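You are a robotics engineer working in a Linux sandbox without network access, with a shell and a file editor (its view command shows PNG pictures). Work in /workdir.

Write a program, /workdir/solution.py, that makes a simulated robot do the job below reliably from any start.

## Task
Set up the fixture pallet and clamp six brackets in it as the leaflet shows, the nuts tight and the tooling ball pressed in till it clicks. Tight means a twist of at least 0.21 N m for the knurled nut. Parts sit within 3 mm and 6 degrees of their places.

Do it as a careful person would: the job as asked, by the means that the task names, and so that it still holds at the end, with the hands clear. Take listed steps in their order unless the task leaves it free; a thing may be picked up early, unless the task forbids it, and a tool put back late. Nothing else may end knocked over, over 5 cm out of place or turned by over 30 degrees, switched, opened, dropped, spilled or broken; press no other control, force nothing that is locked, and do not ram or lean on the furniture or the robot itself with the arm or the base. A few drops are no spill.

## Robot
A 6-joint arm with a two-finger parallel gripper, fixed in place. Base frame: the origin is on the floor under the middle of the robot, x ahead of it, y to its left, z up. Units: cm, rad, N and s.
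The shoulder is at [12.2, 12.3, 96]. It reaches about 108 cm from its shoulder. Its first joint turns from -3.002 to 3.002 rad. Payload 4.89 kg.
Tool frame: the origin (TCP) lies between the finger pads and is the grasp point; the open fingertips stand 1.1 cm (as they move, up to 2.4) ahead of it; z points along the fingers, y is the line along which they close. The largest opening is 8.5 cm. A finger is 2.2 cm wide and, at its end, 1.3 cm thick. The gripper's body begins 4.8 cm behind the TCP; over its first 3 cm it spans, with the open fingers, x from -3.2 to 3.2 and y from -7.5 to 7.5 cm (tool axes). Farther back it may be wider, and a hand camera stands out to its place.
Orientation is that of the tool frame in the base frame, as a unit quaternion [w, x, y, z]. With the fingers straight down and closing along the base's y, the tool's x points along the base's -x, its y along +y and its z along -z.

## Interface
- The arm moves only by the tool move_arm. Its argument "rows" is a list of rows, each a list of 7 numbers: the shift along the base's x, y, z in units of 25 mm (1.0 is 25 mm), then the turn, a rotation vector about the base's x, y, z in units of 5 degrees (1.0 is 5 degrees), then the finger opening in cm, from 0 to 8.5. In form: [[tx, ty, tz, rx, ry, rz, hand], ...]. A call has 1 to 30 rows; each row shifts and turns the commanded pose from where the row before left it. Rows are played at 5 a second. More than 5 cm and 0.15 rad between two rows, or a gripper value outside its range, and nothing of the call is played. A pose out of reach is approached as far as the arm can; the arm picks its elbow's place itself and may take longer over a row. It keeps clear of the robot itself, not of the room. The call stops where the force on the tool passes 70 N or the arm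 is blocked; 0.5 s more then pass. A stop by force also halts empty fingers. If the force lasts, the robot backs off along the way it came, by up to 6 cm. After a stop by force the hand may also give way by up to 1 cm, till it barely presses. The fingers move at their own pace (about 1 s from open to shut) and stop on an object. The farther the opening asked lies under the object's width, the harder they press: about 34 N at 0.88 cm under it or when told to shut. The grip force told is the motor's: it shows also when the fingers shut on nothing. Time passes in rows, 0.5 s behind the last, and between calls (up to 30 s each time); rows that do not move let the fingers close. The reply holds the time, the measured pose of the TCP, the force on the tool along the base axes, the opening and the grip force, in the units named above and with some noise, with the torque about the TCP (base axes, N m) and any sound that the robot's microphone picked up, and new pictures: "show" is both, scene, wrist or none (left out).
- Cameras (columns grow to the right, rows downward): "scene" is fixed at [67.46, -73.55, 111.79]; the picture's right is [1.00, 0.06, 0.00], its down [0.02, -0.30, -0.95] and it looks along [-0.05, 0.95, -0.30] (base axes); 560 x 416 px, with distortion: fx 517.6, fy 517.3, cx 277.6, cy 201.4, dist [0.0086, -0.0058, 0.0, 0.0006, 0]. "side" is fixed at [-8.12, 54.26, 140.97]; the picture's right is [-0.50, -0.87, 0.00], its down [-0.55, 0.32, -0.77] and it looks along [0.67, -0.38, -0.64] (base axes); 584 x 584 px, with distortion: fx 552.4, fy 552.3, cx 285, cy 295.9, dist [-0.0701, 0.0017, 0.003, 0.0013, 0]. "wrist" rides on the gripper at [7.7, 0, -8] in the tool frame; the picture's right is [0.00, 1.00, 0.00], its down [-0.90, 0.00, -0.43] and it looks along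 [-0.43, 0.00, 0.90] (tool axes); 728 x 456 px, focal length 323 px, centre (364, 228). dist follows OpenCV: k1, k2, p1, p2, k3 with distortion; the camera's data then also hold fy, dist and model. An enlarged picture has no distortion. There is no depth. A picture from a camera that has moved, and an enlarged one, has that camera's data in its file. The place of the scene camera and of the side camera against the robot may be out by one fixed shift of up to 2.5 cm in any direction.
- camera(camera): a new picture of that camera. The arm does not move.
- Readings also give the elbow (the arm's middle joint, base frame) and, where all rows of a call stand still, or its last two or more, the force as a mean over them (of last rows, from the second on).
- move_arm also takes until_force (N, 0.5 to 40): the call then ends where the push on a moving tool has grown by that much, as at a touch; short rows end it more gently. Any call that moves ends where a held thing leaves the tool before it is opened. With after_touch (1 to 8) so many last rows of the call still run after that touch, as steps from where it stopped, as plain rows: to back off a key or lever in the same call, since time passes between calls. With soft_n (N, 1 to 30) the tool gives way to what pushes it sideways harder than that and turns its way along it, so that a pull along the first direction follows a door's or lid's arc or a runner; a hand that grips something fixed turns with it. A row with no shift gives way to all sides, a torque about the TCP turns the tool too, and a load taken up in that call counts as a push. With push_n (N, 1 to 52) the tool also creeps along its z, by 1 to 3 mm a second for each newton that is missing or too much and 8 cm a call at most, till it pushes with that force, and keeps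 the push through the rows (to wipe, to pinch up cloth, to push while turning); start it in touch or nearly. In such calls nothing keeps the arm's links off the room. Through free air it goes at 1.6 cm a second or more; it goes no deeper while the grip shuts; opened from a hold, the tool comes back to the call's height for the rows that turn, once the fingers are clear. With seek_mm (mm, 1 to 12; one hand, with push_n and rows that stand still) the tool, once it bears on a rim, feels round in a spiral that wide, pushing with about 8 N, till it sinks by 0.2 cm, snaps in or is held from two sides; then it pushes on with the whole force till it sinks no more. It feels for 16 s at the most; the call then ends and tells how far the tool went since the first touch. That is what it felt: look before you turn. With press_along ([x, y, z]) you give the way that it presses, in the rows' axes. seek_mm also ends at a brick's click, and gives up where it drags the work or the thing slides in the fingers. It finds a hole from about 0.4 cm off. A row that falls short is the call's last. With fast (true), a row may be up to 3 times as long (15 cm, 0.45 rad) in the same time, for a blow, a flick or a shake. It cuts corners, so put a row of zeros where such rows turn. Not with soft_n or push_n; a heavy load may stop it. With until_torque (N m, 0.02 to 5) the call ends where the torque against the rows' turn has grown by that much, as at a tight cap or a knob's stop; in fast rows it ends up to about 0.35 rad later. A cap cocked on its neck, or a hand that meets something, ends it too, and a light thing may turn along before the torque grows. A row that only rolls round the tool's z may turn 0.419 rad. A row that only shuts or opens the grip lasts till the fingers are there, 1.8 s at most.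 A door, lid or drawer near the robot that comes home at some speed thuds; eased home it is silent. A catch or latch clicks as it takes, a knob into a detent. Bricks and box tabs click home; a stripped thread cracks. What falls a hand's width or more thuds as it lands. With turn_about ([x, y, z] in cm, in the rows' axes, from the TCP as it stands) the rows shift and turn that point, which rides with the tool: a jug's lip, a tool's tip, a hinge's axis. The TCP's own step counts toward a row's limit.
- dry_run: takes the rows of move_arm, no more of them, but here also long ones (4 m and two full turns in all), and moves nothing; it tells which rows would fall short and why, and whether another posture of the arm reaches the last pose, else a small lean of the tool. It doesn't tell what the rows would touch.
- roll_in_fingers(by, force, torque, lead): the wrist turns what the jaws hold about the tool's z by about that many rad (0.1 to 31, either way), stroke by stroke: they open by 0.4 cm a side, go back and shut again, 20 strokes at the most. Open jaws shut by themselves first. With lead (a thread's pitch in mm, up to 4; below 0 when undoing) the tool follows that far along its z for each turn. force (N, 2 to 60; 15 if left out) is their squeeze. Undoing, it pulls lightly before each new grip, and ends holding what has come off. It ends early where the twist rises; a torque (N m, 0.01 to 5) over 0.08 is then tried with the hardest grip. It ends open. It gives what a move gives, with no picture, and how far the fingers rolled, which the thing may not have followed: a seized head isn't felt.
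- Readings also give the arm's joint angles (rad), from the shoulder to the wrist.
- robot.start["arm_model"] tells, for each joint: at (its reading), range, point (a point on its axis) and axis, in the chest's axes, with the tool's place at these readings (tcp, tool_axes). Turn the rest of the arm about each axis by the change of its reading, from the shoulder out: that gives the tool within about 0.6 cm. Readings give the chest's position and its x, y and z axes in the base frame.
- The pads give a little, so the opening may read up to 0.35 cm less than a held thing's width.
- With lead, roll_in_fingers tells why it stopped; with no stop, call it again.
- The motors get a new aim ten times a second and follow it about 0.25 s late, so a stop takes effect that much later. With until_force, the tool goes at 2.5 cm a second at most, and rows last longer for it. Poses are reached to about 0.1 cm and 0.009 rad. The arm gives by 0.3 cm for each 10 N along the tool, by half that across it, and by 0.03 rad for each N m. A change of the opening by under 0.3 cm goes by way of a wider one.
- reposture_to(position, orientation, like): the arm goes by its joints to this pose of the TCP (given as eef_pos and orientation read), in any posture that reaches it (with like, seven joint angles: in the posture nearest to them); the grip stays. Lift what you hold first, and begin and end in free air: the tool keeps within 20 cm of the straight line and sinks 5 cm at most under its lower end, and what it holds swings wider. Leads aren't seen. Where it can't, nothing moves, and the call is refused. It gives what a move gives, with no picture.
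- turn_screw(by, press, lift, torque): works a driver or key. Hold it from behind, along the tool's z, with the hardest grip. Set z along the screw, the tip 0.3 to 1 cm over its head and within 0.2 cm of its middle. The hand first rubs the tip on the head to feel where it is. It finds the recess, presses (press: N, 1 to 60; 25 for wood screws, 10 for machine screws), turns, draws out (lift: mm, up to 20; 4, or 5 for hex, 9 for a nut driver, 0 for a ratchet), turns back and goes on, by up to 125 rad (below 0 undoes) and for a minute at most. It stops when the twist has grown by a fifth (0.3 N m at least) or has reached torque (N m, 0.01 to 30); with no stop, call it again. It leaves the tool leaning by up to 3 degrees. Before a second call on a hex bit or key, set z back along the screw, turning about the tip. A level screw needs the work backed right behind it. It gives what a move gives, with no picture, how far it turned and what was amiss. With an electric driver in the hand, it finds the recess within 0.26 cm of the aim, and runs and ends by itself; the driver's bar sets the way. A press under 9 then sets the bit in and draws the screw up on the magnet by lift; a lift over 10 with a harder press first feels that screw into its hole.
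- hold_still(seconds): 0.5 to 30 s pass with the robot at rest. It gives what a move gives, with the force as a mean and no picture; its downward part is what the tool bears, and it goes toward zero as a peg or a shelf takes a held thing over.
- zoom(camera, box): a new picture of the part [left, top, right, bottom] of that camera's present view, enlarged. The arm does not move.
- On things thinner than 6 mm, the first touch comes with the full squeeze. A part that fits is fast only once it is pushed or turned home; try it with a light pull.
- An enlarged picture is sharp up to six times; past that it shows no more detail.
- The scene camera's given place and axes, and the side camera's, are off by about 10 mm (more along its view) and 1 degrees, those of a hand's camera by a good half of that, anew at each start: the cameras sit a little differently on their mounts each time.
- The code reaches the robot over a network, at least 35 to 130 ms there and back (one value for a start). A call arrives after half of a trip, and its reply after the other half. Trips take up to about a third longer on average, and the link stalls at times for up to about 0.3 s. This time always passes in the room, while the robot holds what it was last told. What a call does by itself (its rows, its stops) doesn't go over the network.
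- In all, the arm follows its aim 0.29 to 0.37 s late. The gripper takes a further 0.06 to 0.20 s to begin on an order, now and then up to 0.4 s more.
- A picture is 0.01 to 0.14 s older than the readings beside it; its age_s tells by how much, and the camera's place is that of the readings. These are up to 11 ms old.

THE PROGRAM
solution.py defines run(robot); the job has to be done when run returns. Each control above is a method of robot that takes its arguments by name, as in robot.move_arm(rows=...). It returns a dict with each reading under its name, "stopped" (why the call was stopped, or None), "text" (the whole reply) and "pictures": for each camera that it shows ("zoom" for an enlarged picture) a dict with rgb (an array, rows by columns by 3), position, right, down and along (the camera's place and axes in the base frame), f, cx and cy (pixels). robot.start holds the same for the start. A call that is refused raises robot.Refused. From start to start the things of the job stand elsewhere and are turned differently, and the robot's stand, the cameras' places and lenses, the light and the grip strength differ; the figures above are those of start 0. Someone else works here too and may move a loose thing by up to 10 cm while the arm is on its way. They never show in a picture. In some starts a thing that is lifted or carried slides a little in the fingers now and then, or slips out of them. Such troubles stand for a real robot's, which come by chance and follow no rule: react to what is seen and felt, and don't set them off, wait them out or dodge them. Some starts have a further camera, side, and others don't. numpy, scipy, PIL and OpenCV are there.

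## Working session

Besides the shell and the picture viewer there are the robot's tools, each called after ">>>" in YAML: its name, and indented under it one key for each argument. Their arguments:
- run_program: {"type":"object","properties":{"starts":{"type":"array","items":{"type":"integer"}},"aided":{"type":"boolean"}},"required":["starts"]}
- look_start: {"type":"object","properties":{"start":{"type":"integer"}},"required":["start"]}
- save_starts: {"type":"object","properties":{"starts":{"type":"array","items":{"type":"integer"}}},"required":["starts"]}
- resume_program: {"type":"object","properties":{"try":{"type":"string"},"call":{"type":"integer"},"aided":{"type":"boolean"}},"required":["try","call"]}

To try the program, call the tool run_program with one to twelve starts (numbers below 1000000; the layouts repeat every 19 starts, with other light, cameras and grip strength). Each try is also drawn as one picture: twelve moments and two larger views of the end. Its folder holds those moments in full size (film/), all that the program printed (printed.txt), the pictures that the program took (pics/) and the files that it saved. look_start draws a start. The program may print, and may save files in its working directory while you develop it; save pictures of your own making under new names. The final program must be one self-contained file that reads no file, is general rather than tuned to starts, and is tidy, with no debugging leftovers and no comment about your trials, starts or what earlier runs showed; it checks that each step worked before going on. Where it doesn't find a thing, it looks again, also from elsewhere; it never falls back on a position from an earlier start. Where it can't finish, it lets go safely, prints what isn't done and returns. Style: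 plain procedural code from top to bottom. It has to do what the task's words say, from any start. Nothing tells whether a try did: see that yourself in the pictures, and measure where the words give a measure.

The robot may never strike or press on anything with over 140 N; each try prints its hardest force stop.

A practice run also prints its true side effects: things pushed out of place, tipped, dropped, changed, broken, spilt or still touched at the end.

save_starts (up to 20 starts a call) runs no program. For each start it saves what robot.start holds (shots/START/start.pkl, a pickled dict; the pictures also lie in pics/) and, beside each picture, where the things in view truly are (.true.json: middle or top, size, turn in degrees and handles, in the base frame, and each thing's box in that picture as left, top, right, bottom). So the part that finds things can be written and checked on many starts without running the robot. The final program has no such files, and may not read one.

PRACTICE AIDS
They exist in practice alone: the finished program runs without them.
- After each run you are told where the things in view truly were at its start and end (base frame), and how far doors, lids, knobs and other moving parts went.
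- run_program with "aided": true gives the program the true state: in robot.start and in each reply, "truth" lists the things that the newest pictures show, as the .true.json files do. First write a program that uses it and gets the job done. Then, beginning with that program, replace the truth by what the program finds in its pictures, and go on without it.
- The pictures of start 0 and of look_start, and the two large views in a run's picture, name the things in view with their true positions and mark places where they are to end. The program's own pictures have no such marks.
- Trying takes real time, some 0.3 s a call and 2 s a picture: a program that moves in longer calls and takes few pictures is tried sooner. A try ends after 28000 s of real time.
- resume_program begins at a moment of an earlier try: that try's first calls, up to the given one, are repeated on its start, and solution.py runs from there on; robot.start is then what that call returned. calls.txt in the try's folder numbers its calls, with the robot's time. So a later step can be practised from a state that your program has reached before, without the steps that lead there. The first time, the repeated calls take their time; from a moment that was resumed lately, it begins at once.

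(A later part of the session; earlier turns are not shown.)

```bash
cd /workdir; ls runs/014_start0; cat runs/014_start0/log.txt | cut -c1-260 | head -150
```

```text
calls.txt
d0030_nest_look.jpg
d0030_nest_look.pkl
d0038_nest_held.jpg
d0038_nest_held.pkl
d0044_nest_seat.jpg
d0044_nest_seat.pkl
d0046_nest_look.jpg
d0046_nest_look.pkl
d0056_nest_held.jpg
d0056_nest_held.pkl
d0061_nest_held.jpg
d0061_nest_held.pkl
d0064_nest_held.jpg
d0064_nest_held.pkl
d0068_nest_held.jpg
d0068_nest_held.pkl
d0071_nest_held.jpg
d0071_nest_held.pkl
d0075_nest_held.jpg
d0075_nest_held.pkl
d0078_nest_held.jpg
d0078_nest_held.pkl
d0081_nest_held.jpg
d0081_nest_held.pkl
d0084_nest_held.jpg
d0084_nest_held.pkl
d0088_nest_held.jpg
d0088_nest_held.pkl
d0093_nest_seat.jpg
d0093_nest_seat.pkl
d0111_nest_look.jpg
d0111_nest_look.pkl
d0120_nest_held.jpg
d0120_nest_held.pkl
d0126_nest_held.jpg
d0126_nest_held.pkl
d0129_nest_held.jpg
d0129_nest_held.pkl
d0132_nest_held.jpg
d0132_nest_held.pkl
d0135_nest_held.jpg
d0135_nest_held.pkl
d0139_nest_held.jpg
d0139_nest_held.pkl
d0142_nest_held.jpg
d0142_nest_held.pkl
d0145_nest_held.jpg
d0145_nest_held.pkl
d0147_nest_held.jpg
d0147_nest_held.pkl
d0151_nest_held.jpg
d0151_nest_held.pkl
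d0156_nest_seat.jpg
d0156_nest_seat.pkl
film
film.png
log.txt
pics
printed.txt
solution.py
survey1.pkl
survey2.pkl
survey3.pkl
survey4.pkl
survey5.pkl
survey6.pkl
survey7.pkl
survey8.pkl
survey9.pkl
  12 calibrate True [54.67 10.13 76.22] -45.08236874290561
  28 SURVEY 9s
  28     nest 0.91@[0.4, 15.8, -2.3, -160.9] 0.89@[15.0, 21.3, -2.3, 161.9] 0.87@[-14.2, 19.8, -2.3, -179.9]
  28     nut 0.96@[12.2, 11.3, -2.3, 45.1] 0.96@[16.1, -9.4, -2.2, 45.1] 0.92@[21.6, 1.5, -2.3, 45.1] 0.36@[-59.8, 1.4, -2.2, 45.1]
  28     strap 0.90@[35.2, -5.3, -2.3, 60.5] 0.83@[25.8, -6.1, -2.2, 102.0] 0.81@[39.5, 5.6, -2.3, 152.1]
  28     bracket 0.78@[-44.5, 9.0, -2.4, 173.2] 0.74@[-22.5, 8.2, -1.9, -157.0] 0.74@[-43.1, -0.5, -2.3, 156.3] 0.72@[-35.5, 26.3, -2.3, 92.3] 0.71@[-27.6, -2.7, -1.8, 153.6] 0.66@[-27.7, 21.1, -2.3, 173.5] 0.36@[-65.6, 41.7, -2.2, -151.3]
  28     washer 0.83@[32.5, 7.7, -0.5, 45.1] 0.79@[22.4, 7.7, -0.4, 45.1] 0.68@[27.5, 7.7, -0.5, 45.1] 0.42@[27.6, 21.8, -0.6, 45.1]
  28     ball 0.71@[33.8, 18.1, -2.3, 45.1]
  28 == nest [-9.6  0.   0.   0. ] sim 42 real 68
  30    look nest [   0.43   15.8    -2.2  -160.98] 0.93 moved [-0.02 -0.03  0.13 -0.08] 
  38    held 0.92 [-0.01 -0.02  0.06 -0.1   0.1  -0.2 ] 
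  41    lower 8 False from [ 0.04 -0.01] to [-0.02 -0.04 -0.07  0.09  0.1  -0.09] [-1.0, 2.6, 5.3]
  44    seat [-0.01 -0.02 -0.04  0.    0.    0.57] 0.93
  44 == nest [0. 0. 0. 0.] sim 82 real 110
  46    look nest [ 14.94  21.3   -2.2  161.93] 0.95 moved [-0.05 -0.01  0.13  0.01] 
  56    held 0.96 [-0.02  0.04  0.07 -0.12 -0.09  0.19] 
  60    lower 8 True from [-0.05 -0.08] to [-0.02 -0.06  3.46 -0.36  0.21  0.12] [-0.7, 0.8, -2.7]
  61    held 0.96 [ 0.03 -0.05 -0.03 -0.13  0.47  1.12] 
  62    lower 18 True from [-0.04 -0.11] to [-0.02 -0.1   0.67 -0.21  0.48 -1.11] [0.4, 0.8, 1.3]
  64    held 0.19 [ 0.  0.  0.  0. -0.  0.] 
  67    lower 8 True from [-0.01 -0.04] to [-0.02  0.03  0.67  0.19  0.08 -0.08] [0.0, 0.4, 0.8]
  68    held 0.23 [ 0.  0.  0.  0. -0.  0.] 
  69    lower 18 True from [-0.02  0.03] to [ 0.03  0.03  0.66  0.31  0.09 -0.07] [0.2, 0.6, 1.1]
  71    held 0.17 [ 0.  0.  0.  0. -0.  0.] 
  74    lower 8 True from [0.07 0.07] to [ 0.06 -0.04  0.65 -0.02 -0.07 -0.08] [-0.2, -0.2, 0.4]
  75    held 0.25 [ 0.  0.  0.  0. -0.  0.] 
  76    lower 18 True from [ 0.06 -0.04] to [ 0.06 -0.05  0.65 -0.13 -0.09 -0.08] [-0.1, 0.5, 0.6]
  78    held 0.17 [ 0.  0.  0.  0. -0.  0.] 
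  80    lower 8 True from [-0.11  0.02] to [-0.08  0.02  3.51 -0.15  0.03 -0.08] [1.1, 0.1, 0.6]
  81    held 0.25 [ 0.  0.  0.  0. -0.  0.] 
  82    lower 18 True from [-0.08  0.02] to [-0.05 -0.07  0.68 -0.13 -0.09 -0.08] [-0.6, -0.3, 0.6]
  84    held 0.21 [ 0.  0.  0.  0. -0.  0.] 
  87    lower 8 True from [ 0.   -0.07] to [0.01 0.02 0.63 0.19 0.08 0.27] [0.3, 0.4, 0.6]
  88    held 0.27 [ 0.  0.  0.  0. -0.  0.] 
  89    lower 18 True from [0.01 0.02] to [ 0.06 -0.    0.62  0.19  0.08  0.27] [-0.2, 0.5, 1.2]
  90    insert -> False gap 1.64
  93    seat None 0.33
 109 SURVEY 6s
 109     nest 0.83@[-14.2, 19.8, -2.2, -179.9]
 109     nut 0.95@[16.1, -9.4, -2.3, 45.1] 0.93@[12.2, 11.3, -2.3, 45.1] 0.93@[21.6, 1.5, -2.2, 45.1]
 109     strap 0.92@[35.1, -5.3, -2.2, 60.6] 0.79@[39.4, 5.6, -2.1, 152.0] 0.70@[25.9, -6.1, -2.3, 102.0]
 109     bracket 0.88@[-27.7, 21.1, -2.2, 173.4] 0.77@[-43.1, -0.6, -2.4, 156.3] 0.77@[-22.5, 8.2, -1.9, -157.1] 0.73@[-27.6, -2.8, -2.1, 153.7] 0.73@[-44.4, 9.0, -2.2, 173.3] 0.72@[-35.5, 26.3, -2.1, 92.0]
 109     washer 0.86@[32.4, 7.7, -0.4, 45.1] 0.81@[22.5, 7.7, -0.5, 45.1] 0.79@[27.5, 7.7, -0.5, 45.1] 0.37@[-48.2, 2.0, -0.5, 45.1]
 109     ball 0.72@[33.8, 18.1, -2.2, 45.1]
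 111    look nest [ -14.26   19.74   -2.2  -179.91] 0.96 moved [-0.03  0.01  0.04 -0.02] 
 120    held 0.96 [-0.08 -0.06  0.03 -0.05  0.06  0.19] 
 125    lower 8 True from [0.03 0.  ] to [ 0.13  0.    4.09  0.06 -0.15  0.15] [-0.1, 0.4, -0.9]
 126    held 0.97 [ 0.06 -0.02  0.    0.03  0.23  0.28] 
 127    lower 18 True from [ 0.07 -0.03] to [ 0.07 -0.06  3.95 -0.02  0.06 -0.13] [-0.3, 0.6, -2.9]
 129    held 0.22 [ 0.  0.  0.  0.  0. -0.] 
 131    lower 8 True from [0.04 0.06] to [-0.02  0.01  3.93 -0.14  0.04 -0.13] [0.4, -0.3, -0.1]
 132    held 0.19 [ 0.  0.  0.  0.  0. -0.] 
 133    lower 18 True from [-0.02  0.01] to [ 0.    0.01  3.93 -0.12 -0.07 -0.01] [0.0, -0.4, 1.4]
 135    held 0.17 [ 0.  0.  0.  0.  0. -0.] 
 138    lower 8 True from [0.08 0.03] to [ 0.1  -0.01  3.93 -0.14  0.04 -0.13] [-1.2, 0.2, -0.3]
 139    held 0.17 [ 0.  0.  0.  0.  0. -0.] 
 140    lower 18 True from [ 0.1  -0.01] to [ 0.1  -0.    3.93 -0.14  0.04 -0.13] [0.6, -0.7, 0.8]
 142    held 0.22 [ 0.  0.  0.  0.  0. -0.] 
 144    lower 8 True from [-0.11  0.07] to [-0.07  0.17  6.18  0.33 -0.01  0.33] [-0.7, 0.8, 1.1]
 145    held 0.19 [ 0.  0.  0.  0.  0. -0.] 
 147    held 0.20 [ 0.  0.  0.  0.  0. -0.] 
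 150    lower 8 True from [ 0.03 -0.13] to [ 0.1  -0.09  3.96  0.2   0.09  0.1 ] [-0.3, -0.2, -2.0]
 151    held 0.20 [ 0.  0.  0.  0.  0. -0.] 
 152    lower 18 True from [ 0.1  -0.09] to [ 0.11 -0.09  3.94  0.12 -0.15  0.21] [-0.7, 0.1, 0.8]
 153    insert -> False gap 1.66
 156    seat None 0.19
 172 SURVEY 8s
 172     nest 
 172     nut 0.97@[12.2, 11.3, -2.3, 45.1] 0.97@[21.6, 1.5, -2.3, 45.1] 0.93@[16.1, -9.4, -2.2, 45.1]
 172     strap 0.92@[25.9, -6.1, -2.2, 102.1] 0.89@[35.1, -5.3, -2.2, 60.4] 0.80@[39.5, 5.5, -2.3, 152.0] 0.39@[-48.8, 0.2, -2.5, 92.3]
 172     bracket 0.83@[-43.1, -0.6, -2.2, 156.3] 0.83@[-44.4, 9.0, -2.3, 173.2] 0.78@[-27.6, -2.8, -1.8, 153.6] 0.75@[-22.5, 8.2, -1.9, -157.4] 0.75@[-35.5, 26.3, -2.2, 92.2] 0.67@[-27.7, 21.1, -2.2, 173.5] 0.42@[-57.1, 11.6, -2.2, 89.8] 0.37@[-63.1, 50.8, -2.
 172     washer 0.90@[32.6, 7.7, -0.7, 45.1] 0.89@[22.5, 7.7, -0.6, 45.1] 0.76@[27.5, 7.7, -0.6, 45.1] 0.54@[-56.0, 12.4, -0.5, 45.1] 0.36@[27.3, 21.7, -0.5, 45.1]
 172     ball 0.70@[33.9, 18.1, -2.3, 45.1]
 188 SURVEY 7s
 188     nest 
 188     nut 0.98@[12.2, 11.3, -2.3, 45.1] 0.96@[21.6, 1.5, -2.2, 45.1] 0.96@[16.1, -9.4, -2.3, 45.1]
 188     strap 0.90@[35.1, -5.3, -2.2, 60.6] 0.76@[39.5, 5.6, -2.3, 152.2] 0.67@[25.9, -6.1, -2.2, 102.1]
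 188     bracket 0.83@[-44.4, 9.0, -2.3, 173.3] 0.70@[-35.5, 26.4, -2.3, 92.2] 0.69@[-22.5, 8.2, -1.8, -156.8] 0.69@[-27.7, 21.1, -2.3, 173.5] 0.67@[-27.6, -2.8, -1.8, 153.6] 0.61@[-43.1, -0.6, -2.3, 156.2] 0.35@[-65.5, 40.0, -2.1, -149.0]
 188     washer 0.90@[32.5, 7.8, -0.5, 45.1] 0.78@[27.4, 7.7, -0.5, 45.1] 0.75@[22.5, 7.7, -0.5, 45.1] 0.35@[27.5, 21.8, -0.5, 45.1]
 188     ball 0.72@[33.8, 18.1, -2.2, 45.1]
 204 SURVEY 8s
 204     nest 
 204     nut 0.96@[12.2, 11.3, -2.3, 45.1] 0.93@[21.6, 1.5, -2.2, 45.1] 0.92@[16.1, -9.4, -2.2, 45.1] 0.35@[-59.8, 1.5, -2.2, 45.1]
 204     strap 0.91@[35.1, -5.3, -2.3, 60.6] 0.83@[39.5, 5.6, -2.3, 152.2] 0.82@[25.8, -6.1, -2.2, 102.0]
 204     bracket 0.79@[-43.1, -0.5, -2.3, 156.3] 0.77@[-44.5, 9.0, -2.4, 173.2] 0.77@[-22.5, 8.2, -1.9, -157.0] 0.72@[-27.6, -2.7, -1.9, 153.6] 0.71@[-35.5, 26.4, -2.3, 92.2] 0.67@[-27.7, 21.2, -2.3, 173.5]
 204     washer 0.79@[27.4, 7.7, -0.5, 45.1] 0.78@[22.4, 7.7, -0.4, 45.1] 0.75@[32.5, 7.8, -0.6, 45.1] 0.40@[27.6, 21.8, -0.6, 45.1]
 204     ball 0.69@[33.8, 18.0, -2.2, 45.1]
 220 SURVEY 7s
 220     nest 
 220     nut 0.93@[21.7, 1.5, -2.2, 45.1] 0.89@[12.2, 11.3, -2.2, 45.1] 0.35@[-59.4, 1.6, -2.2, 45.1]
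 220     strap 0.92@[35.1, -5.3, -2.3, 60.6] 0.80@[39.5, 5.6, -2.2, 152.0] 0.70@[25.9, -6.1, -2.3, 102.0]
 220     bracket 0.90@[-27.7, 21.1, -2.2, 173.4] 0.78@[-43.1, -0.6, -2.4, 156.2] 0.76@[-22.5, 8.2, -1.9, -157.0] 0.73@[-27.6, -2.9, -2.1, 153.7] 0.73@[-44.4, 9.0, -2.2, 173.3] 0.72@[-35.5, 26.3, -2.2, 92.0]
 220     washer 0.84@[32.5, 7.7, -0.5, 45.1] 0.78@[22.5, 7.7, -0.5, 45.1] 0.76@[27.4, 7.7, -0.5, 45.1] 0.40@[-48.2, 2.0, -0.5, 45.1] 0.35@[27.5, 21.8, -0.5, 45.1]
 220     ball 0.69@[33.8, 18.1, -2.3, 45.1]
 236 SURVEY 9s
 236     nest 
 236     nut 0.98@[21.7, 1.5, -2.3, 45.1] 0.96@[16.1, -9.4, -2.3, 45.1] 0.95@[12.2, 11.3, -2.3, 45.1]
 236     strap 0.91@[25.9, -6.1, -2.2, 102.1] 0.85@[35.2, -5.3, -2.3, 60.4] 0.83@[39.5, 5.5, -2.3, 152.0] 0.44@[-48.7, 0.2, -2.2, 92.2]
 236     bracket 0.84@[-43.0, -0.6, -2.3, 156.2] 0.83@[-44.4, 9.0, -2.3, 173.2] 0.78@[-27.6, -2.7, -1.8, 153.6] 0.77@[-35.5, 26.3, -2.2, 92.1] 0.73@[-22.5, 8.2, -1.9, -157.2] 0.71@[-27.7, 21.1, -2.2, 173.5] 0.43@[-57.1, 11.6, -2.2, 90.0] 0.36@[-63.2, 51.4, -2.
 236     washer 0.88@[32.6, 7.7, -0.7, 45.1] 0.88@[22.5, 7.7, -0.6, 45.1] 0.73@[27.5, 7.7, -0.6, 45.1] 0.50@[-56.0, 12.3, -0.5, 45.1]
 236     ball 0.68@[33.9, 18.1, -2.3, 45.1]
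 252 SURVEY 9s
 252     nest 
 252     nut 0.98@[12.2, 11.3, -2.3, 45.1] 0.96@[21.6, 1.5, -2.2, 45.1] 0.94@[16.1, -9.4, -2.3, 45.1] 0.38@[-59.7, 1.7, -2.2, 45.1]
 252     strap 0.91@[35.1, -5.3, -2.2, 60.6] 0.75@[39.5, 5.6, -2.3, 152.1] 0.68@[25.9, -6.1, -2.2, 102.0]
 252     bracket 0.85@[-44.4, 9.0, -2.3, 173.3] 0.72@[-22.5, 8.2, -1.8, -156.9] 0.69@[-43.1, -0.5, -2.3, 156.2] 0.69@[-35.5, 26.4, -2.3, 92.2] 0.68@[-27.7, 21.1, -2.3, 173.6] 0.68@[-27.6, -2.7, -1.8, 153.7] 0.38@[-64.5, 38.5, -2.1, -149.2]
 252     washer 0.84@[32.5, 7.8, -0.5, 45.1] 0.83@[27.4, 7.7, -0.5, 45.1] 0.80@[22.5, 7.7, -0.6, 45.1] 0.43@[27.4, 22.0, -0.4, 45.1] 0.36@[-58.3, 12.3, -0.5, 45.1]
 252     ball 0.69@[33.9, 18.1, -2.3, 45.1] 0.49@[-15.3, -11.6, -2.2, 45.1] 0.35@[-17.4, -11.3, -2.2, 45.1]
 268 SURVEY 8s
 268     nest 
 268     nut 0.96@[12.2, 11.3, -2.3, 45.1] 0.92@[16.1, -9.4, -2.2, 45.1] 0.92@[21.6, 1.5, -2.3, 45.1]
 268     strap 0.91@[35.1, -5.3, -2.3, 60.6] 0.83@[25.8, -6.1, -2.2, 102.1] 0.83@[39.5, 5.6, -2.3, 152.1]
 268     bracket 0.79@[-44.5, 9.0, -2.4, 173.2] 0.79@[-43.1, -0.5, -2.3, 156.3] 0.77@[-22.5, 8.2, -1.9, -157.0] 0.72@[-35.5, 26.3, -2.3, 92.3] 0.72@[-27.6, -2.7, -1.8, 153.6] 0.67@[-27.7, 21.1, -2.3, 173.6] 0.41@[-65.5, 41.7, -2.2, -151.0]
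 268     washer 0.77@[22.4, 7.8, -0.4, 45.1] 0.77@[32.5, 7.7, -0.6, 45.1] 0.75@[27.5, 7.7, -0.6, 45.1] 0.43@[27.5, 21.8, -0.5, 45.1]
 268     ball 0.68@[33.9, 18.1, -2.3, 45.1]
 268 FAILED nest
 269 END real 729
```

```bash
cd /workdir; wc -l src/*; cat src/a_head.py src/b_geom.py src/c_models.py
```

```text
   14 src/a_head.py
  337 src/b_geom.py
  104 src/c_models.py
  213 src/d_arm.py
  112 src/e_pallet.py
  152 src/f_survey.py
  194 src/g_pick.py
  132 src/h_place.py
 1258 total
"""Set up the fixture pallet: three nests, six brackets, three straps, washers and nuts, and the tooling ball.

Lengths are in cm and angles in rad.  A pose is a 4 x 4 matrix.  The pallet's frame has its origin at the foot of
the middle stud, x along the studs towards the datum bush, y to the back and z up.  A part's frame has its origin in
the middle of its underside.
"""
from functools import lru_cache

import cv2
import numpy as np
from scipy.optimize import least_squares
from scipy.spatial import ConvexHull
from scipy.spatial.transform import Rotation

# ---------------------------------------------------------------- poses

UP = np.array([0.0, 0.0, 1.0])


def make_pose(shift=(0, 0, 0), turn=(0, 0, 0)):
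    pose = np.eye(4)
    pose[:3, :3] = cv2.Rodrigues(np.array(turn, float))[0]
    pose[:3, 3] = shift
    return pose


def flat_pose(x, y, z, yaw=0.0):
    return make_pose((x, y, z), (0, 0, yaw))


def inverse(pose):
    return np.linalg.inv(pose)


def apply(pose, points):
    return np.asarray(points, float) @ pose[:3, :3].T + pose[:3, 3]


def turn_of(pose):
    return Rotation.from_matrix(pose[:3, :3]).as_rotvec()


def yaw_of(pose):
    return np.arctan2(pose[1, 0], pose[0, 0])


def shifted(pose, values):
    """The pose moved by values[:3] and turned about its own origin by values[3:], in the outer frame's axes."""
    turn = (0, 0, values[3]) if len(values) == 4 else values[3:]
    return flat_pose(*(pose[:3, 3] + values[:3])) @ make_pose(turn=turn) @ flat_pose(*-pose[:3, 3]) @ pose


def difference(pose, other):
    """The shift and turn that take the other pose to this one."""
    return np.r_[pose[:3, 3] - other[:3, 3], turn_of(pose @ inverse(other))]


def wrap(angle, period=2 * np.pi):
    return (angle + period / 2) % period - period / 2


def unit(vectors):
    return vectors / np.maximum(np.linalg.norm(vectors, axis=-1, keepdims=True), 1e-9)


def span(a, b):
    """Distance between two points, seen from above."""
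    return float(np.hypot(a[0] - b[0], a[1] - b[1]))


# ---------------------------------------------------------------- wire models

def new_model(step):
    """Fixed edges, round bodies whose outline depends on the view, and convex solids that hide edges."""
    return {"step": step, "edges": [], "rods": [], "balls": [], "pieces": [], "solids": []}


def add_line(model, a, b):
    a, b = np.array(a, float), np.array(b, float)
    count = max(2, int(round(np.linalg.norm(b - a) / model["step"])))
    share = (np.arange(count)[:, None] + 1.0) / (count + 1)
    model["edges"].append((a + share * (b - a), np.tile(unit(b - a), (count, 1))))


def add_loop(model, corners):
    for a, b in zip(corners, corners[1:] + corners[:1]):
        add_line(model, a, b)


def rectangle(x0, x1, y0, y1, z):
    return [(x0, y0, z), (x1, y0, z), (x1, y1, z), (x0, y1, z)]


def add_circle(model, centre, radius, axis=2):
    count = max(14, int(round(2 * np.pi * radius / model["step"])))
    angle = np.arange(count) * 2 * np.pi / count
    radial = np.roll(np.stack([np.cos(angle), np.sin(angle), 0 * angle], 1), axis - 2, 1)
    tangent = np.roll(np.stack([-np.sin(angle), np.cos(angle), 0 * angle], 1), axis - 2, 1)
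    model["edges"].append((np.array(centre) + radius * radial, tangent))


def solid_of(corners):
    """The convex body round some corners, as the normals and offsets of its faces."""
    faces = np.unique(ConvexHull(corners).equations.round(5), axis=0)
    return faces[:, :3], -faces[:, 3]


def add_solid(model, corners):
    model["pieces"].append(np.array(corners, float))
    model["solids"].append(solid_of(corners))


def block(x0, x1, y0, y1, z0, z1):
    return rectangle(x0, x1, y0, y1, z0) + rectangle(x0, x1, y0, y1, z1)


def prism(x, y, radius, z0, z1):
    return [(x + radius * np.cos(a), y + radius * np.sin(a), z) for a in np.arange(16) * np.pi / 8 for z in (z0, z1)]


def add_box(model, x0, x1, y0, y1, z0, z1):
    top, bottom = rectangle(x0, x1, y0, y1, z1), rectangle(x0, x1, y0, y1, z0)
    add_loop(model, top)
    add_loop(model, bottom)
    for a, b in zip(top, bottom):
        add_line(model, a, b)
    add_solid(model, top + bottom)


def add_rod(model, x, y, radius, z0, z1, rims=()):
    model["rods"].append((x, y, radius, z0, z1))
    add_solid(model, prism(x, y, 0.995 * radius, z0, z1))
    for z in rims:
        add_circle(model, (x, y, z), radius)


def hidden(points, eye, solids):
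    """Which points have a solid between themselves and the eye."""
    result = np.zeros(len(points), bool)
    for normals, offsets in solids:
        outside = normals @ points.T - (offsets - 0.015)[:, None]
        rate = (normals @ eye - offsets + 0.015)[:, None] - outside + 1e-9
        crossing = -outside / rate
        first = np.where(rate < 0, crossing, 0).max(0, initial=0)
        result |= first < np.where(rate < 0, 1, crossing).min(0, initial=1)
    return result


def outline(model, eye):
    """The model's edges as seen from the eye, hidden ones included: a list of (points, tangents)."""
    edges = list(model["edges"])
    for x, y, radius, z0, z1 in model["rods"]:
        count = max(2, int(round((z1 - z0) / model["step"])))
        heights = z0 + (z1 - z0) * (np.arange(count) + 1.0) / (count + 1)
        away = span(eye, (x, y))
        if away > 3 * radius:
            for side in (-1, 1):
                angle = np.arctan2(eye[1] - y, eye[0] - x) + side * np.arccos(radius / away)
                foot = np.array([x + radius * np.cos(angle), y + radius * np.sin(angle), 0])
                edges.append((foot + heights[:, None] * UP, np.tile(UP, (count, 1))))
    for centre, radius in model["balls"]:
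        sight = unit(eye - centre)
        first = unit(np.cross(sight, (0.6, 0.8, 0)))
        second = np.cross(sight, first)
        angle = np.arange(40)[:, None] * np.pi / 20
        edges.append((centre + radius * (np.cos(angle) * first + np.sin(angle) * second),
                      np.cos(angle) * second - np.sin(angle) * first))
    return edges


# ---------------------------------------------------------------- pictures

def project(view, points):
    local = (points - view["pose"][:3, 3]) @ view["pose"][:3, :3]
    return view["centre"] + view["f"] * local[..., :2] / np.maximum(local[..., 2:], 0.5)


def sight_lines(view, pixels):
    flat = (np.asarray(pixels, float) - view["centre"]) / view["f"]
    return np.concatenate([flat, np.ones_like(flat[..., :1])], -1) @ view["pose"][:3, :3].T


def on_plane(view, pixels, z):
    lines, eye = sight_lines(view, pixels), view["pose"][:3, 3]
    return eye + lines * (z - eye[2]) / np.minimum(lines[..., 2:], -1e-3)


def in_picture(view, pixels, margin):
    height, width = view["rgb"].shape[:2]
    u, v = pixels[..., 0], pixels[..., 1]
    return (u >= margin) & (v >= margin) & (u <= width - 1 - margin) & (v <= height - 1 - margin)


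def mask_at(view, mask, points):
    """A mask's values at points in the room; False outside the picture."""
    pixels = project(view, points)
    spots = np.rint(pixels).astype(int)
    return in_picture(view, pixels, 0) & mask[spots[..., 1].clip(0, mask.shape[0] - 1),
                                              spots[..., 0].clip(0, mask.shape[1] - 1)]


def disc(radius):
    return cv2.getStructuringElement(cv2.MORPH_ELLIPSE, (2 * radius + 1, 2 * radius + 1))


def silhouette(view, pieces, margin):
    """The pixels that some convex pieces cover, and a margin round them."""
    covered = np.zeros(view["rgb"].shape[:2], np.uint8)
    for corners in pieces:
        cv2.fillConvexPoly(covered, cv2.convexHull(project(view, corners).astype(np.int32)), 1)
    return cv2.dilate(covered, disc(margin)) > 0


def sample(image, pixels):
    grid = np.asarray(pixels, np.float32).reshape(len(pixels), -1, 2)
    values = cv2.remap(image, grid, None, cv2.INTER_LINEAR, borderMode=cv2.BORDER_REPLICATE)
    return values.reshape(pixels.shape[:-1] + image.shape[2:])


def tones(view):
    """The picture with its dark shades spread out, so that edges count alike on black and on bright parts."""
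    if "tones" not in view:
        view["tones"] = cv2.GaussianBlur(np.sqrt(view["rgb"].astype(np.float32) + 6) * 16, (0, 0), 0.9)
    return view["tones"]


def seen_edges(view, model, pose):
    """The visible edge points in the model's frame, their pixels, and the edges' normals in the picture."""
    eye = apply(inverse(pose), view["pose"][:3, 3])
    edges = outline(model, eye)
    points, tangents = np.vstack([e[0] for e in edges]), np.vstack([e[1] for e in edges])
    world = apply(pose, points)
    pixels = project(view, world)
    keep = in_picture(view, pixels, 4) & (np.abs(np.sum(unit(eye - points) * tangents, 1)) < 0.96)
    keep &= ~hidden(points, eye, model["solids"])
    doubtful = keep & ~mask_at(view, view["clear"], world)
    if doubtful.any():
        keep[doubtful] = ~hidden(world[doubtful], view["pose"][:3, 3], view["screens"])
    along = unit(project(view, apply(pose, points + 0.01 * tangents)) - pixels)
    return points[keep], pixels[keep], np.stack([-along[:, 1], along[:, 0]], 1)[keep]


def match_edges(view, pixels, normals, reach):
    """For each model point, the offset (px) along its normal to the likeliest edge, and how clear that edge is."""
    steps = np.arange(-int(reach) - 2, int(reach) + 3)
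    along = np.stack([normals[:, 1], -normals[:, 0]], 1)
    grid = (pixels[:, None, None] + steps[:, None, None] * normals[:, None, None]
            + np.linspace(-2, 2, 3)[:, None] * along[:, None, None])
    profile = sample(tones(view), grid).mean(2)
    slope = np.linalg.norm(profile[:, 2:] - profile[:, :-2], axis=2) / 2
    before, here, after = slope[:, :-2], slope[:, 1:-1], slope[:, 2:]
    steps = steps[2:-2]
    merit = np.sqrt(here) * ((here >= before) & (here > after)) * np.exp(-0.7 * (steps / reach) ** 2)
    rows, best = np.arange(len(pixels)), merit.argmax(1)
    a, b, c = before[rows, best], here[rows, best], after[rows, best]
    offset = steps[best] + np.clip((a - c) / np.minimum(2 * (a - 2 * b + c), -1e-6), -0.5, 0.5)
    return offset, np.clip((b - 1.2) / 5, 0, 1) * (merit[rows, best] > 0)


def pixels_per_cm(view, pose):
    return view["f"] / np.linalg.norm(view["pose"][:3, 3] - pose[:3, 3])


def fit_edges(model, scene_of, spread, reaches):
    """Fit parameters so that the model's edges fall on the pictures' edges.

    scene_of(parameters) gives a list of (view, pose of the model); the parameters start at zero and are expected
    within spread.  reaches (cm) says how far edges are looked for in each round.
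    """
    spread = np.array(spread, float)
    values = np.zeros(len(spread))
    for reach in reaches:
        matches = []
        for view, pose in scene_of(values):
            points, pixels, normals = seen_edges(view, model, pose)
            reach_px = max(2.0, reach * pixels_per_cm(view, pose))
            offset, clear = match_edges(view, pixels, normals, reach_px) if len(points) else (np.zeros(0),) * 2
            matches.append((points, pixels + offset[:, None] * normals, normals, clear, np.full(len(points), reach_px)))

        def misses(trial):
            return np.concatenate([np.sum((project(view, apply(pose, m[0])) - m[1]) * m[2], 1)
                                   for (view, pose), m in zip(scene_of(trial), matches)])

        clear, scale = np.concatenate([m[3] for m in matches]), 0.3 * np.concatenate([m[4] for m in matches])
        miss = misses(values)
        slopes = np.stack([(misses(values + 1e-4 * step) - miss) / 1e-4 for step in np.eye(len(values))], 1)
        change = np.zeros(len(values))
        for widen in (2.5, 1.5, 1.0, 1.0):
            weight = clear / (1 + ((miss + slopes @ change) / (widen * scale)) ** 2) ** 2 / (3 * scale) ** 2
            change = -np.linalg.solve(slopes.T @ (slopes * weight[:, None]) + np.diag(spread ** -2),
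                                      slopes.T @ (weight * miss) + values / spread ** 2)
        values = values + change
    return values


def double_angle(normals):
    return np.stack([normals[:, 0] ** 2 - normals[:, 1] ** 2, 2 * normals[:, 0] * normals[:, 1]], 1)


def edge_field(view, shrink):
    """Edge directions as double-angle vectors, at 1 / shrink of the picture's size."""
    if ("field", shrink) not in view:
        small = cv2.resize(tones(view), None, fx=1 / shrink, fy=1 / shrink, interpolation=cv2.INTER_AREA)
        gx, gy = cv2.Sobel(small, -1, 1, 0) / 8, cv2.Sobel(small, -1, 0, 1) / 8
        xx, yy, xy = (cv2.transform(product, np.ones((1, 3))) for product in (gx * gx, gy * gy, gx * gy))
        view["field", shrink] = np.dstack([xx - yy, 2 * xy]) / (xx + yy + 40)[..., None]
    return view["field", shrink]


def agreement(view, model, pose, slack=0.05):
    """The share of the model's visible edge points that have an edge of the right direction within slack."""
    points, pixels, normals = seen_edges(view, model, pose)
    if len(points) < 12:
        return 0.0
    slack_px = max(1.0, slack * pixels_per_cm(view, pose))
    offset, clear = match_edges(view, pixels, normals, slack_px + 2)
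    found = sample(edge_field(view, 1), pixels + offset[:, None] * normals)
    parallel = np.sum(unit(found) * double_angle(normals), 1) > 0.5
    return float(np.mean(np.minimum(2 * clear, 1) * (np.abs(offset) < slack_px) * parallel))


def search(views, model, pose, radius, turns, step):
    """Slide the model by up to radius and turn it about the vertical; gives the best (score, pose)."""
    ticks = np.arange(-np.ceil(radius / step), np.ceil(radius / step) + 1) * step
    shifts = np.stack(np.meshgrid(ticks, ticks), -1).reshape(-1, 2)
    shifts = shifts[np.hypot(*shifts.T) <= radius + step / 2]
    steps = np.c_[shifts, np.ones(len(shifts))].astype(np.float32)
    middle = flat_pose(*apply(pose, model["middle"]))
    best = (-np.inf, pose)
    for turn in turns:
        turned, scores = middle @ flat_pose(0, 0, 0, turn) @ inverse(middle) @ pose, np.zeros(len(shifts))
        for view in views:
            points, pixels, normals = seen_edges(view, model, turned)
            if len(points) < 12:
                continue
            shrink, some = max(1, int(round(step * pixels_per_cm(view, pose)))), slice(None, None, 1 + len(points) // 200)
            world, pixels = apply(turned, points[some]), pixels[some]
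            terms = [10 * (project(view, world + 0.1 * axis) - pixels) for axis in np.eye(3)[:2]] + [pixels + (1 - shrink) / 2]
            spots = steps @ (np.reshape(terms, (3, -1)) / shrink).astype(np.float32)
            found = cv2.remap(edge_field(view, shrink), spots.reshape(len(shifts), -1, 2), None, cv2.INTER_NEAREST)
            scores += found.reshape(len(shifts), -1) @ double_angle(normals[some]).ravel().astype(np.float32) / len(world)
        if scores.max() / len(views) > best[0]:
            best = (scores.max() / len(views), flat_pose(*shifts[scores.argmax()], 0) @ turned)
    return best


def refine(views, model, pose, spread, reaches):
    """The pose that fits best; spread is how far it may shift (3 values) and turn (1 or 3 values)."""
    return shifted(pose, fit_edges(model, lambda v: [(view, shifted(pose, v)) for view in views], spread, reaches))


# ---------------------------------------------------------------- the parts, as made

BENCH_HEIGHT = 74.0     # only a first guess: the pallet's measured height replaces it
PALLET = (-16.4, 16.4, -5.22, 7.62, -2.2, 0.0)
STUDS = (-9.6, 0.0, 9.6)
STUD_TOP = 6.3
BUSH = (4.8, 6.0, 1.6)


def pallet_model():
    model = new_model(0.3)
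    add_loop(model, rectangle(*PALLET[:4], 0))
    add_solid(model, block(*PALLET))
    for x in STUDS:
        add_rod(model, x, 0, 0.378, 0, STUD_TOP - 0.1, [0])
        add_circle(model, (x, 0, STUD_TOP), 0.275)
        for y in (-2.8, 2.8):
            add_rod(model, x, y, 0.29, 0, 0.5, [0])
    add_rod(model, *BUSH[:2], 1.0, 0, BUSH[2], [0, BUSH[2]])
    add_circle(model, BUSH, 0.5)
    for x in (-15.6, 15.6):
        for y in (-4.4, 6.8):
            add_circle(model, (x, y, 0.02), 0.435)
    return dict(model, middle=np.array([0, 1.2, 0]))


def nest_model():
    model = new_model(0.2)
    add_box(model, -4.19, 4.19, -3.88, 3.88, 0, 1.2)
    add_rod(model, 0, 0, 0.9, 1.2, 3.35, [1.2, 3.35])
    add_circle(model, (0, 0, 3.4), 0.45)
    for side in (-1, 1):
        add_circle(model, (0, 2.8 * side, 1.2), 0.32)
        add_loop(model, rectangle(1.04 * side, 3.76 * side, -3.46, 3.46, 1.2))
    return dict(model, middle=np.array([0, 0, 1.2]))


def bracket_model():
    """The big bore is at the +y end."""
    model = new_model(0.15)
    add_box(model, -1.195, 1.195, -3.29, 3.29, 0, 0.7)
    add_box(model, -0.685, 0.685, 1.9, 2.89, 3.28, 3.6)
    add_box(model, -0.685, 0.685, -2.89, -1.9, 3.28, 3.6)
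    add_solid(model, block(-0.4, 0.4, -2.8, 2.8, 0.7, 3.0))
    for x in (-0.4, 0.4):
        add_line(model, (x, -1.6, 3.0), (x, 1.6, 3.0))
        add_line(model, (x, -2.8, 0.7), (x, 2.8, 0.7))
    return dict(model, middle=np.array([0, 0, 1.6]))


def bores_model():
    """Only the bracket's two bores: they tell its ends apart."""
    model = dict(bracket_model(), step=0.1, edges=[])
    for x in (-0.4, 0.4):
        add_circle(model, (x, 1.7, 1.9), 0.8, 0)
        add_circle(model, (x, -1.2, 1.8), 0.3, 0)
    return model


def strap_model():
    model = new_model(0.15)
    add_loop(model, rectangle(-3.79, 3.79, -1.38, 1.38, 0))
    add_loop(model, rectangle(-2.6, 2.6, -1.38, 1.38, 1.2))
    add_circle(model, (0, 0, 1.2), 0.5)
    for end in (-1, 1):
        add_line(model, (3.79 * end, -1.38, 0.8), (3.79 * end, 1.38, 0.8))
        for y in (-1.38, 1.38):
            add_line(model, (3.79 * end, y, 0.8), (2.6 * end, y, 1.2))
            add_line(model, (3.79 * end, y, 0), (3.79 * end, y, 0.8))
    add_solid(model, block(-3.79, 3.79, -1.38, 1.38, 0, 0.8) + rectangle(-2.6, 2.6, -1.38, 1.38, 1.2))
    return dict(model, middle=np.array([0, 0, 0.6]))


def washer_model():
    model = new_model(0.1)
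    add_rod(model, 0, 0, 1.2, 0.03, 0.57, [0.03, 0.57])
    add_circle(model, (0, 0, 0.6), 0.445)
    return dict(model, middle=np.array([0, 0, 0.3]))


def nut_model():
    model = new_model(0.1)
    add_rod(model, 0, 0, 1.47, 0.6, 1.8, [0.6, 1.8])
    add_rod(model, 0, 0, 0.9, 0, 0.6, [0])
    add_circle(model, (0, 0, 1.8), 0.425)
    return dict(model, middle=np.array([0, 0, 1.2]))


def ball_model():
    model = new_model(0.1)
    add_rod(model, 0, 0, 0.395, 0, 1.35, [0])
    add_rod(model, 0, 0, 0.795, 1.35, 2.57, [1.35, 2.57])
    add_rod(model, 0, 0, 0.3, 2.57, 3.2)
    model["balls"].append((np.array([0, 0, 3.68]), 0.628))
    add_solid(model, prism(0, 0, 0.6, 3.55, 3.8) + prism(0, 0, 0.3, 3.15, 4.2))
    return dict(model, middle=np.array([0, 0, 2.3]))


MODELS = {"pallet": pallet_model(), "nest": nest_model(), "bracket": bracket_model(), "strap": strap_model(),
          "washer": washer_model(), "nut": nut_model(), "ball": ball_model(), "bores": bores_model()}
SIZE = {"nest": (8.4, 7.8, 3.4), "bracket": (2.4, 6.6, 3.6), "strap": (7.6, 2.76, 1.2), "washer": (2.4, 2.4, 0.6),
        "nut": (3.0, 3.0, 1.8), "ball": (1.6, 1.6, 4.3)}
```

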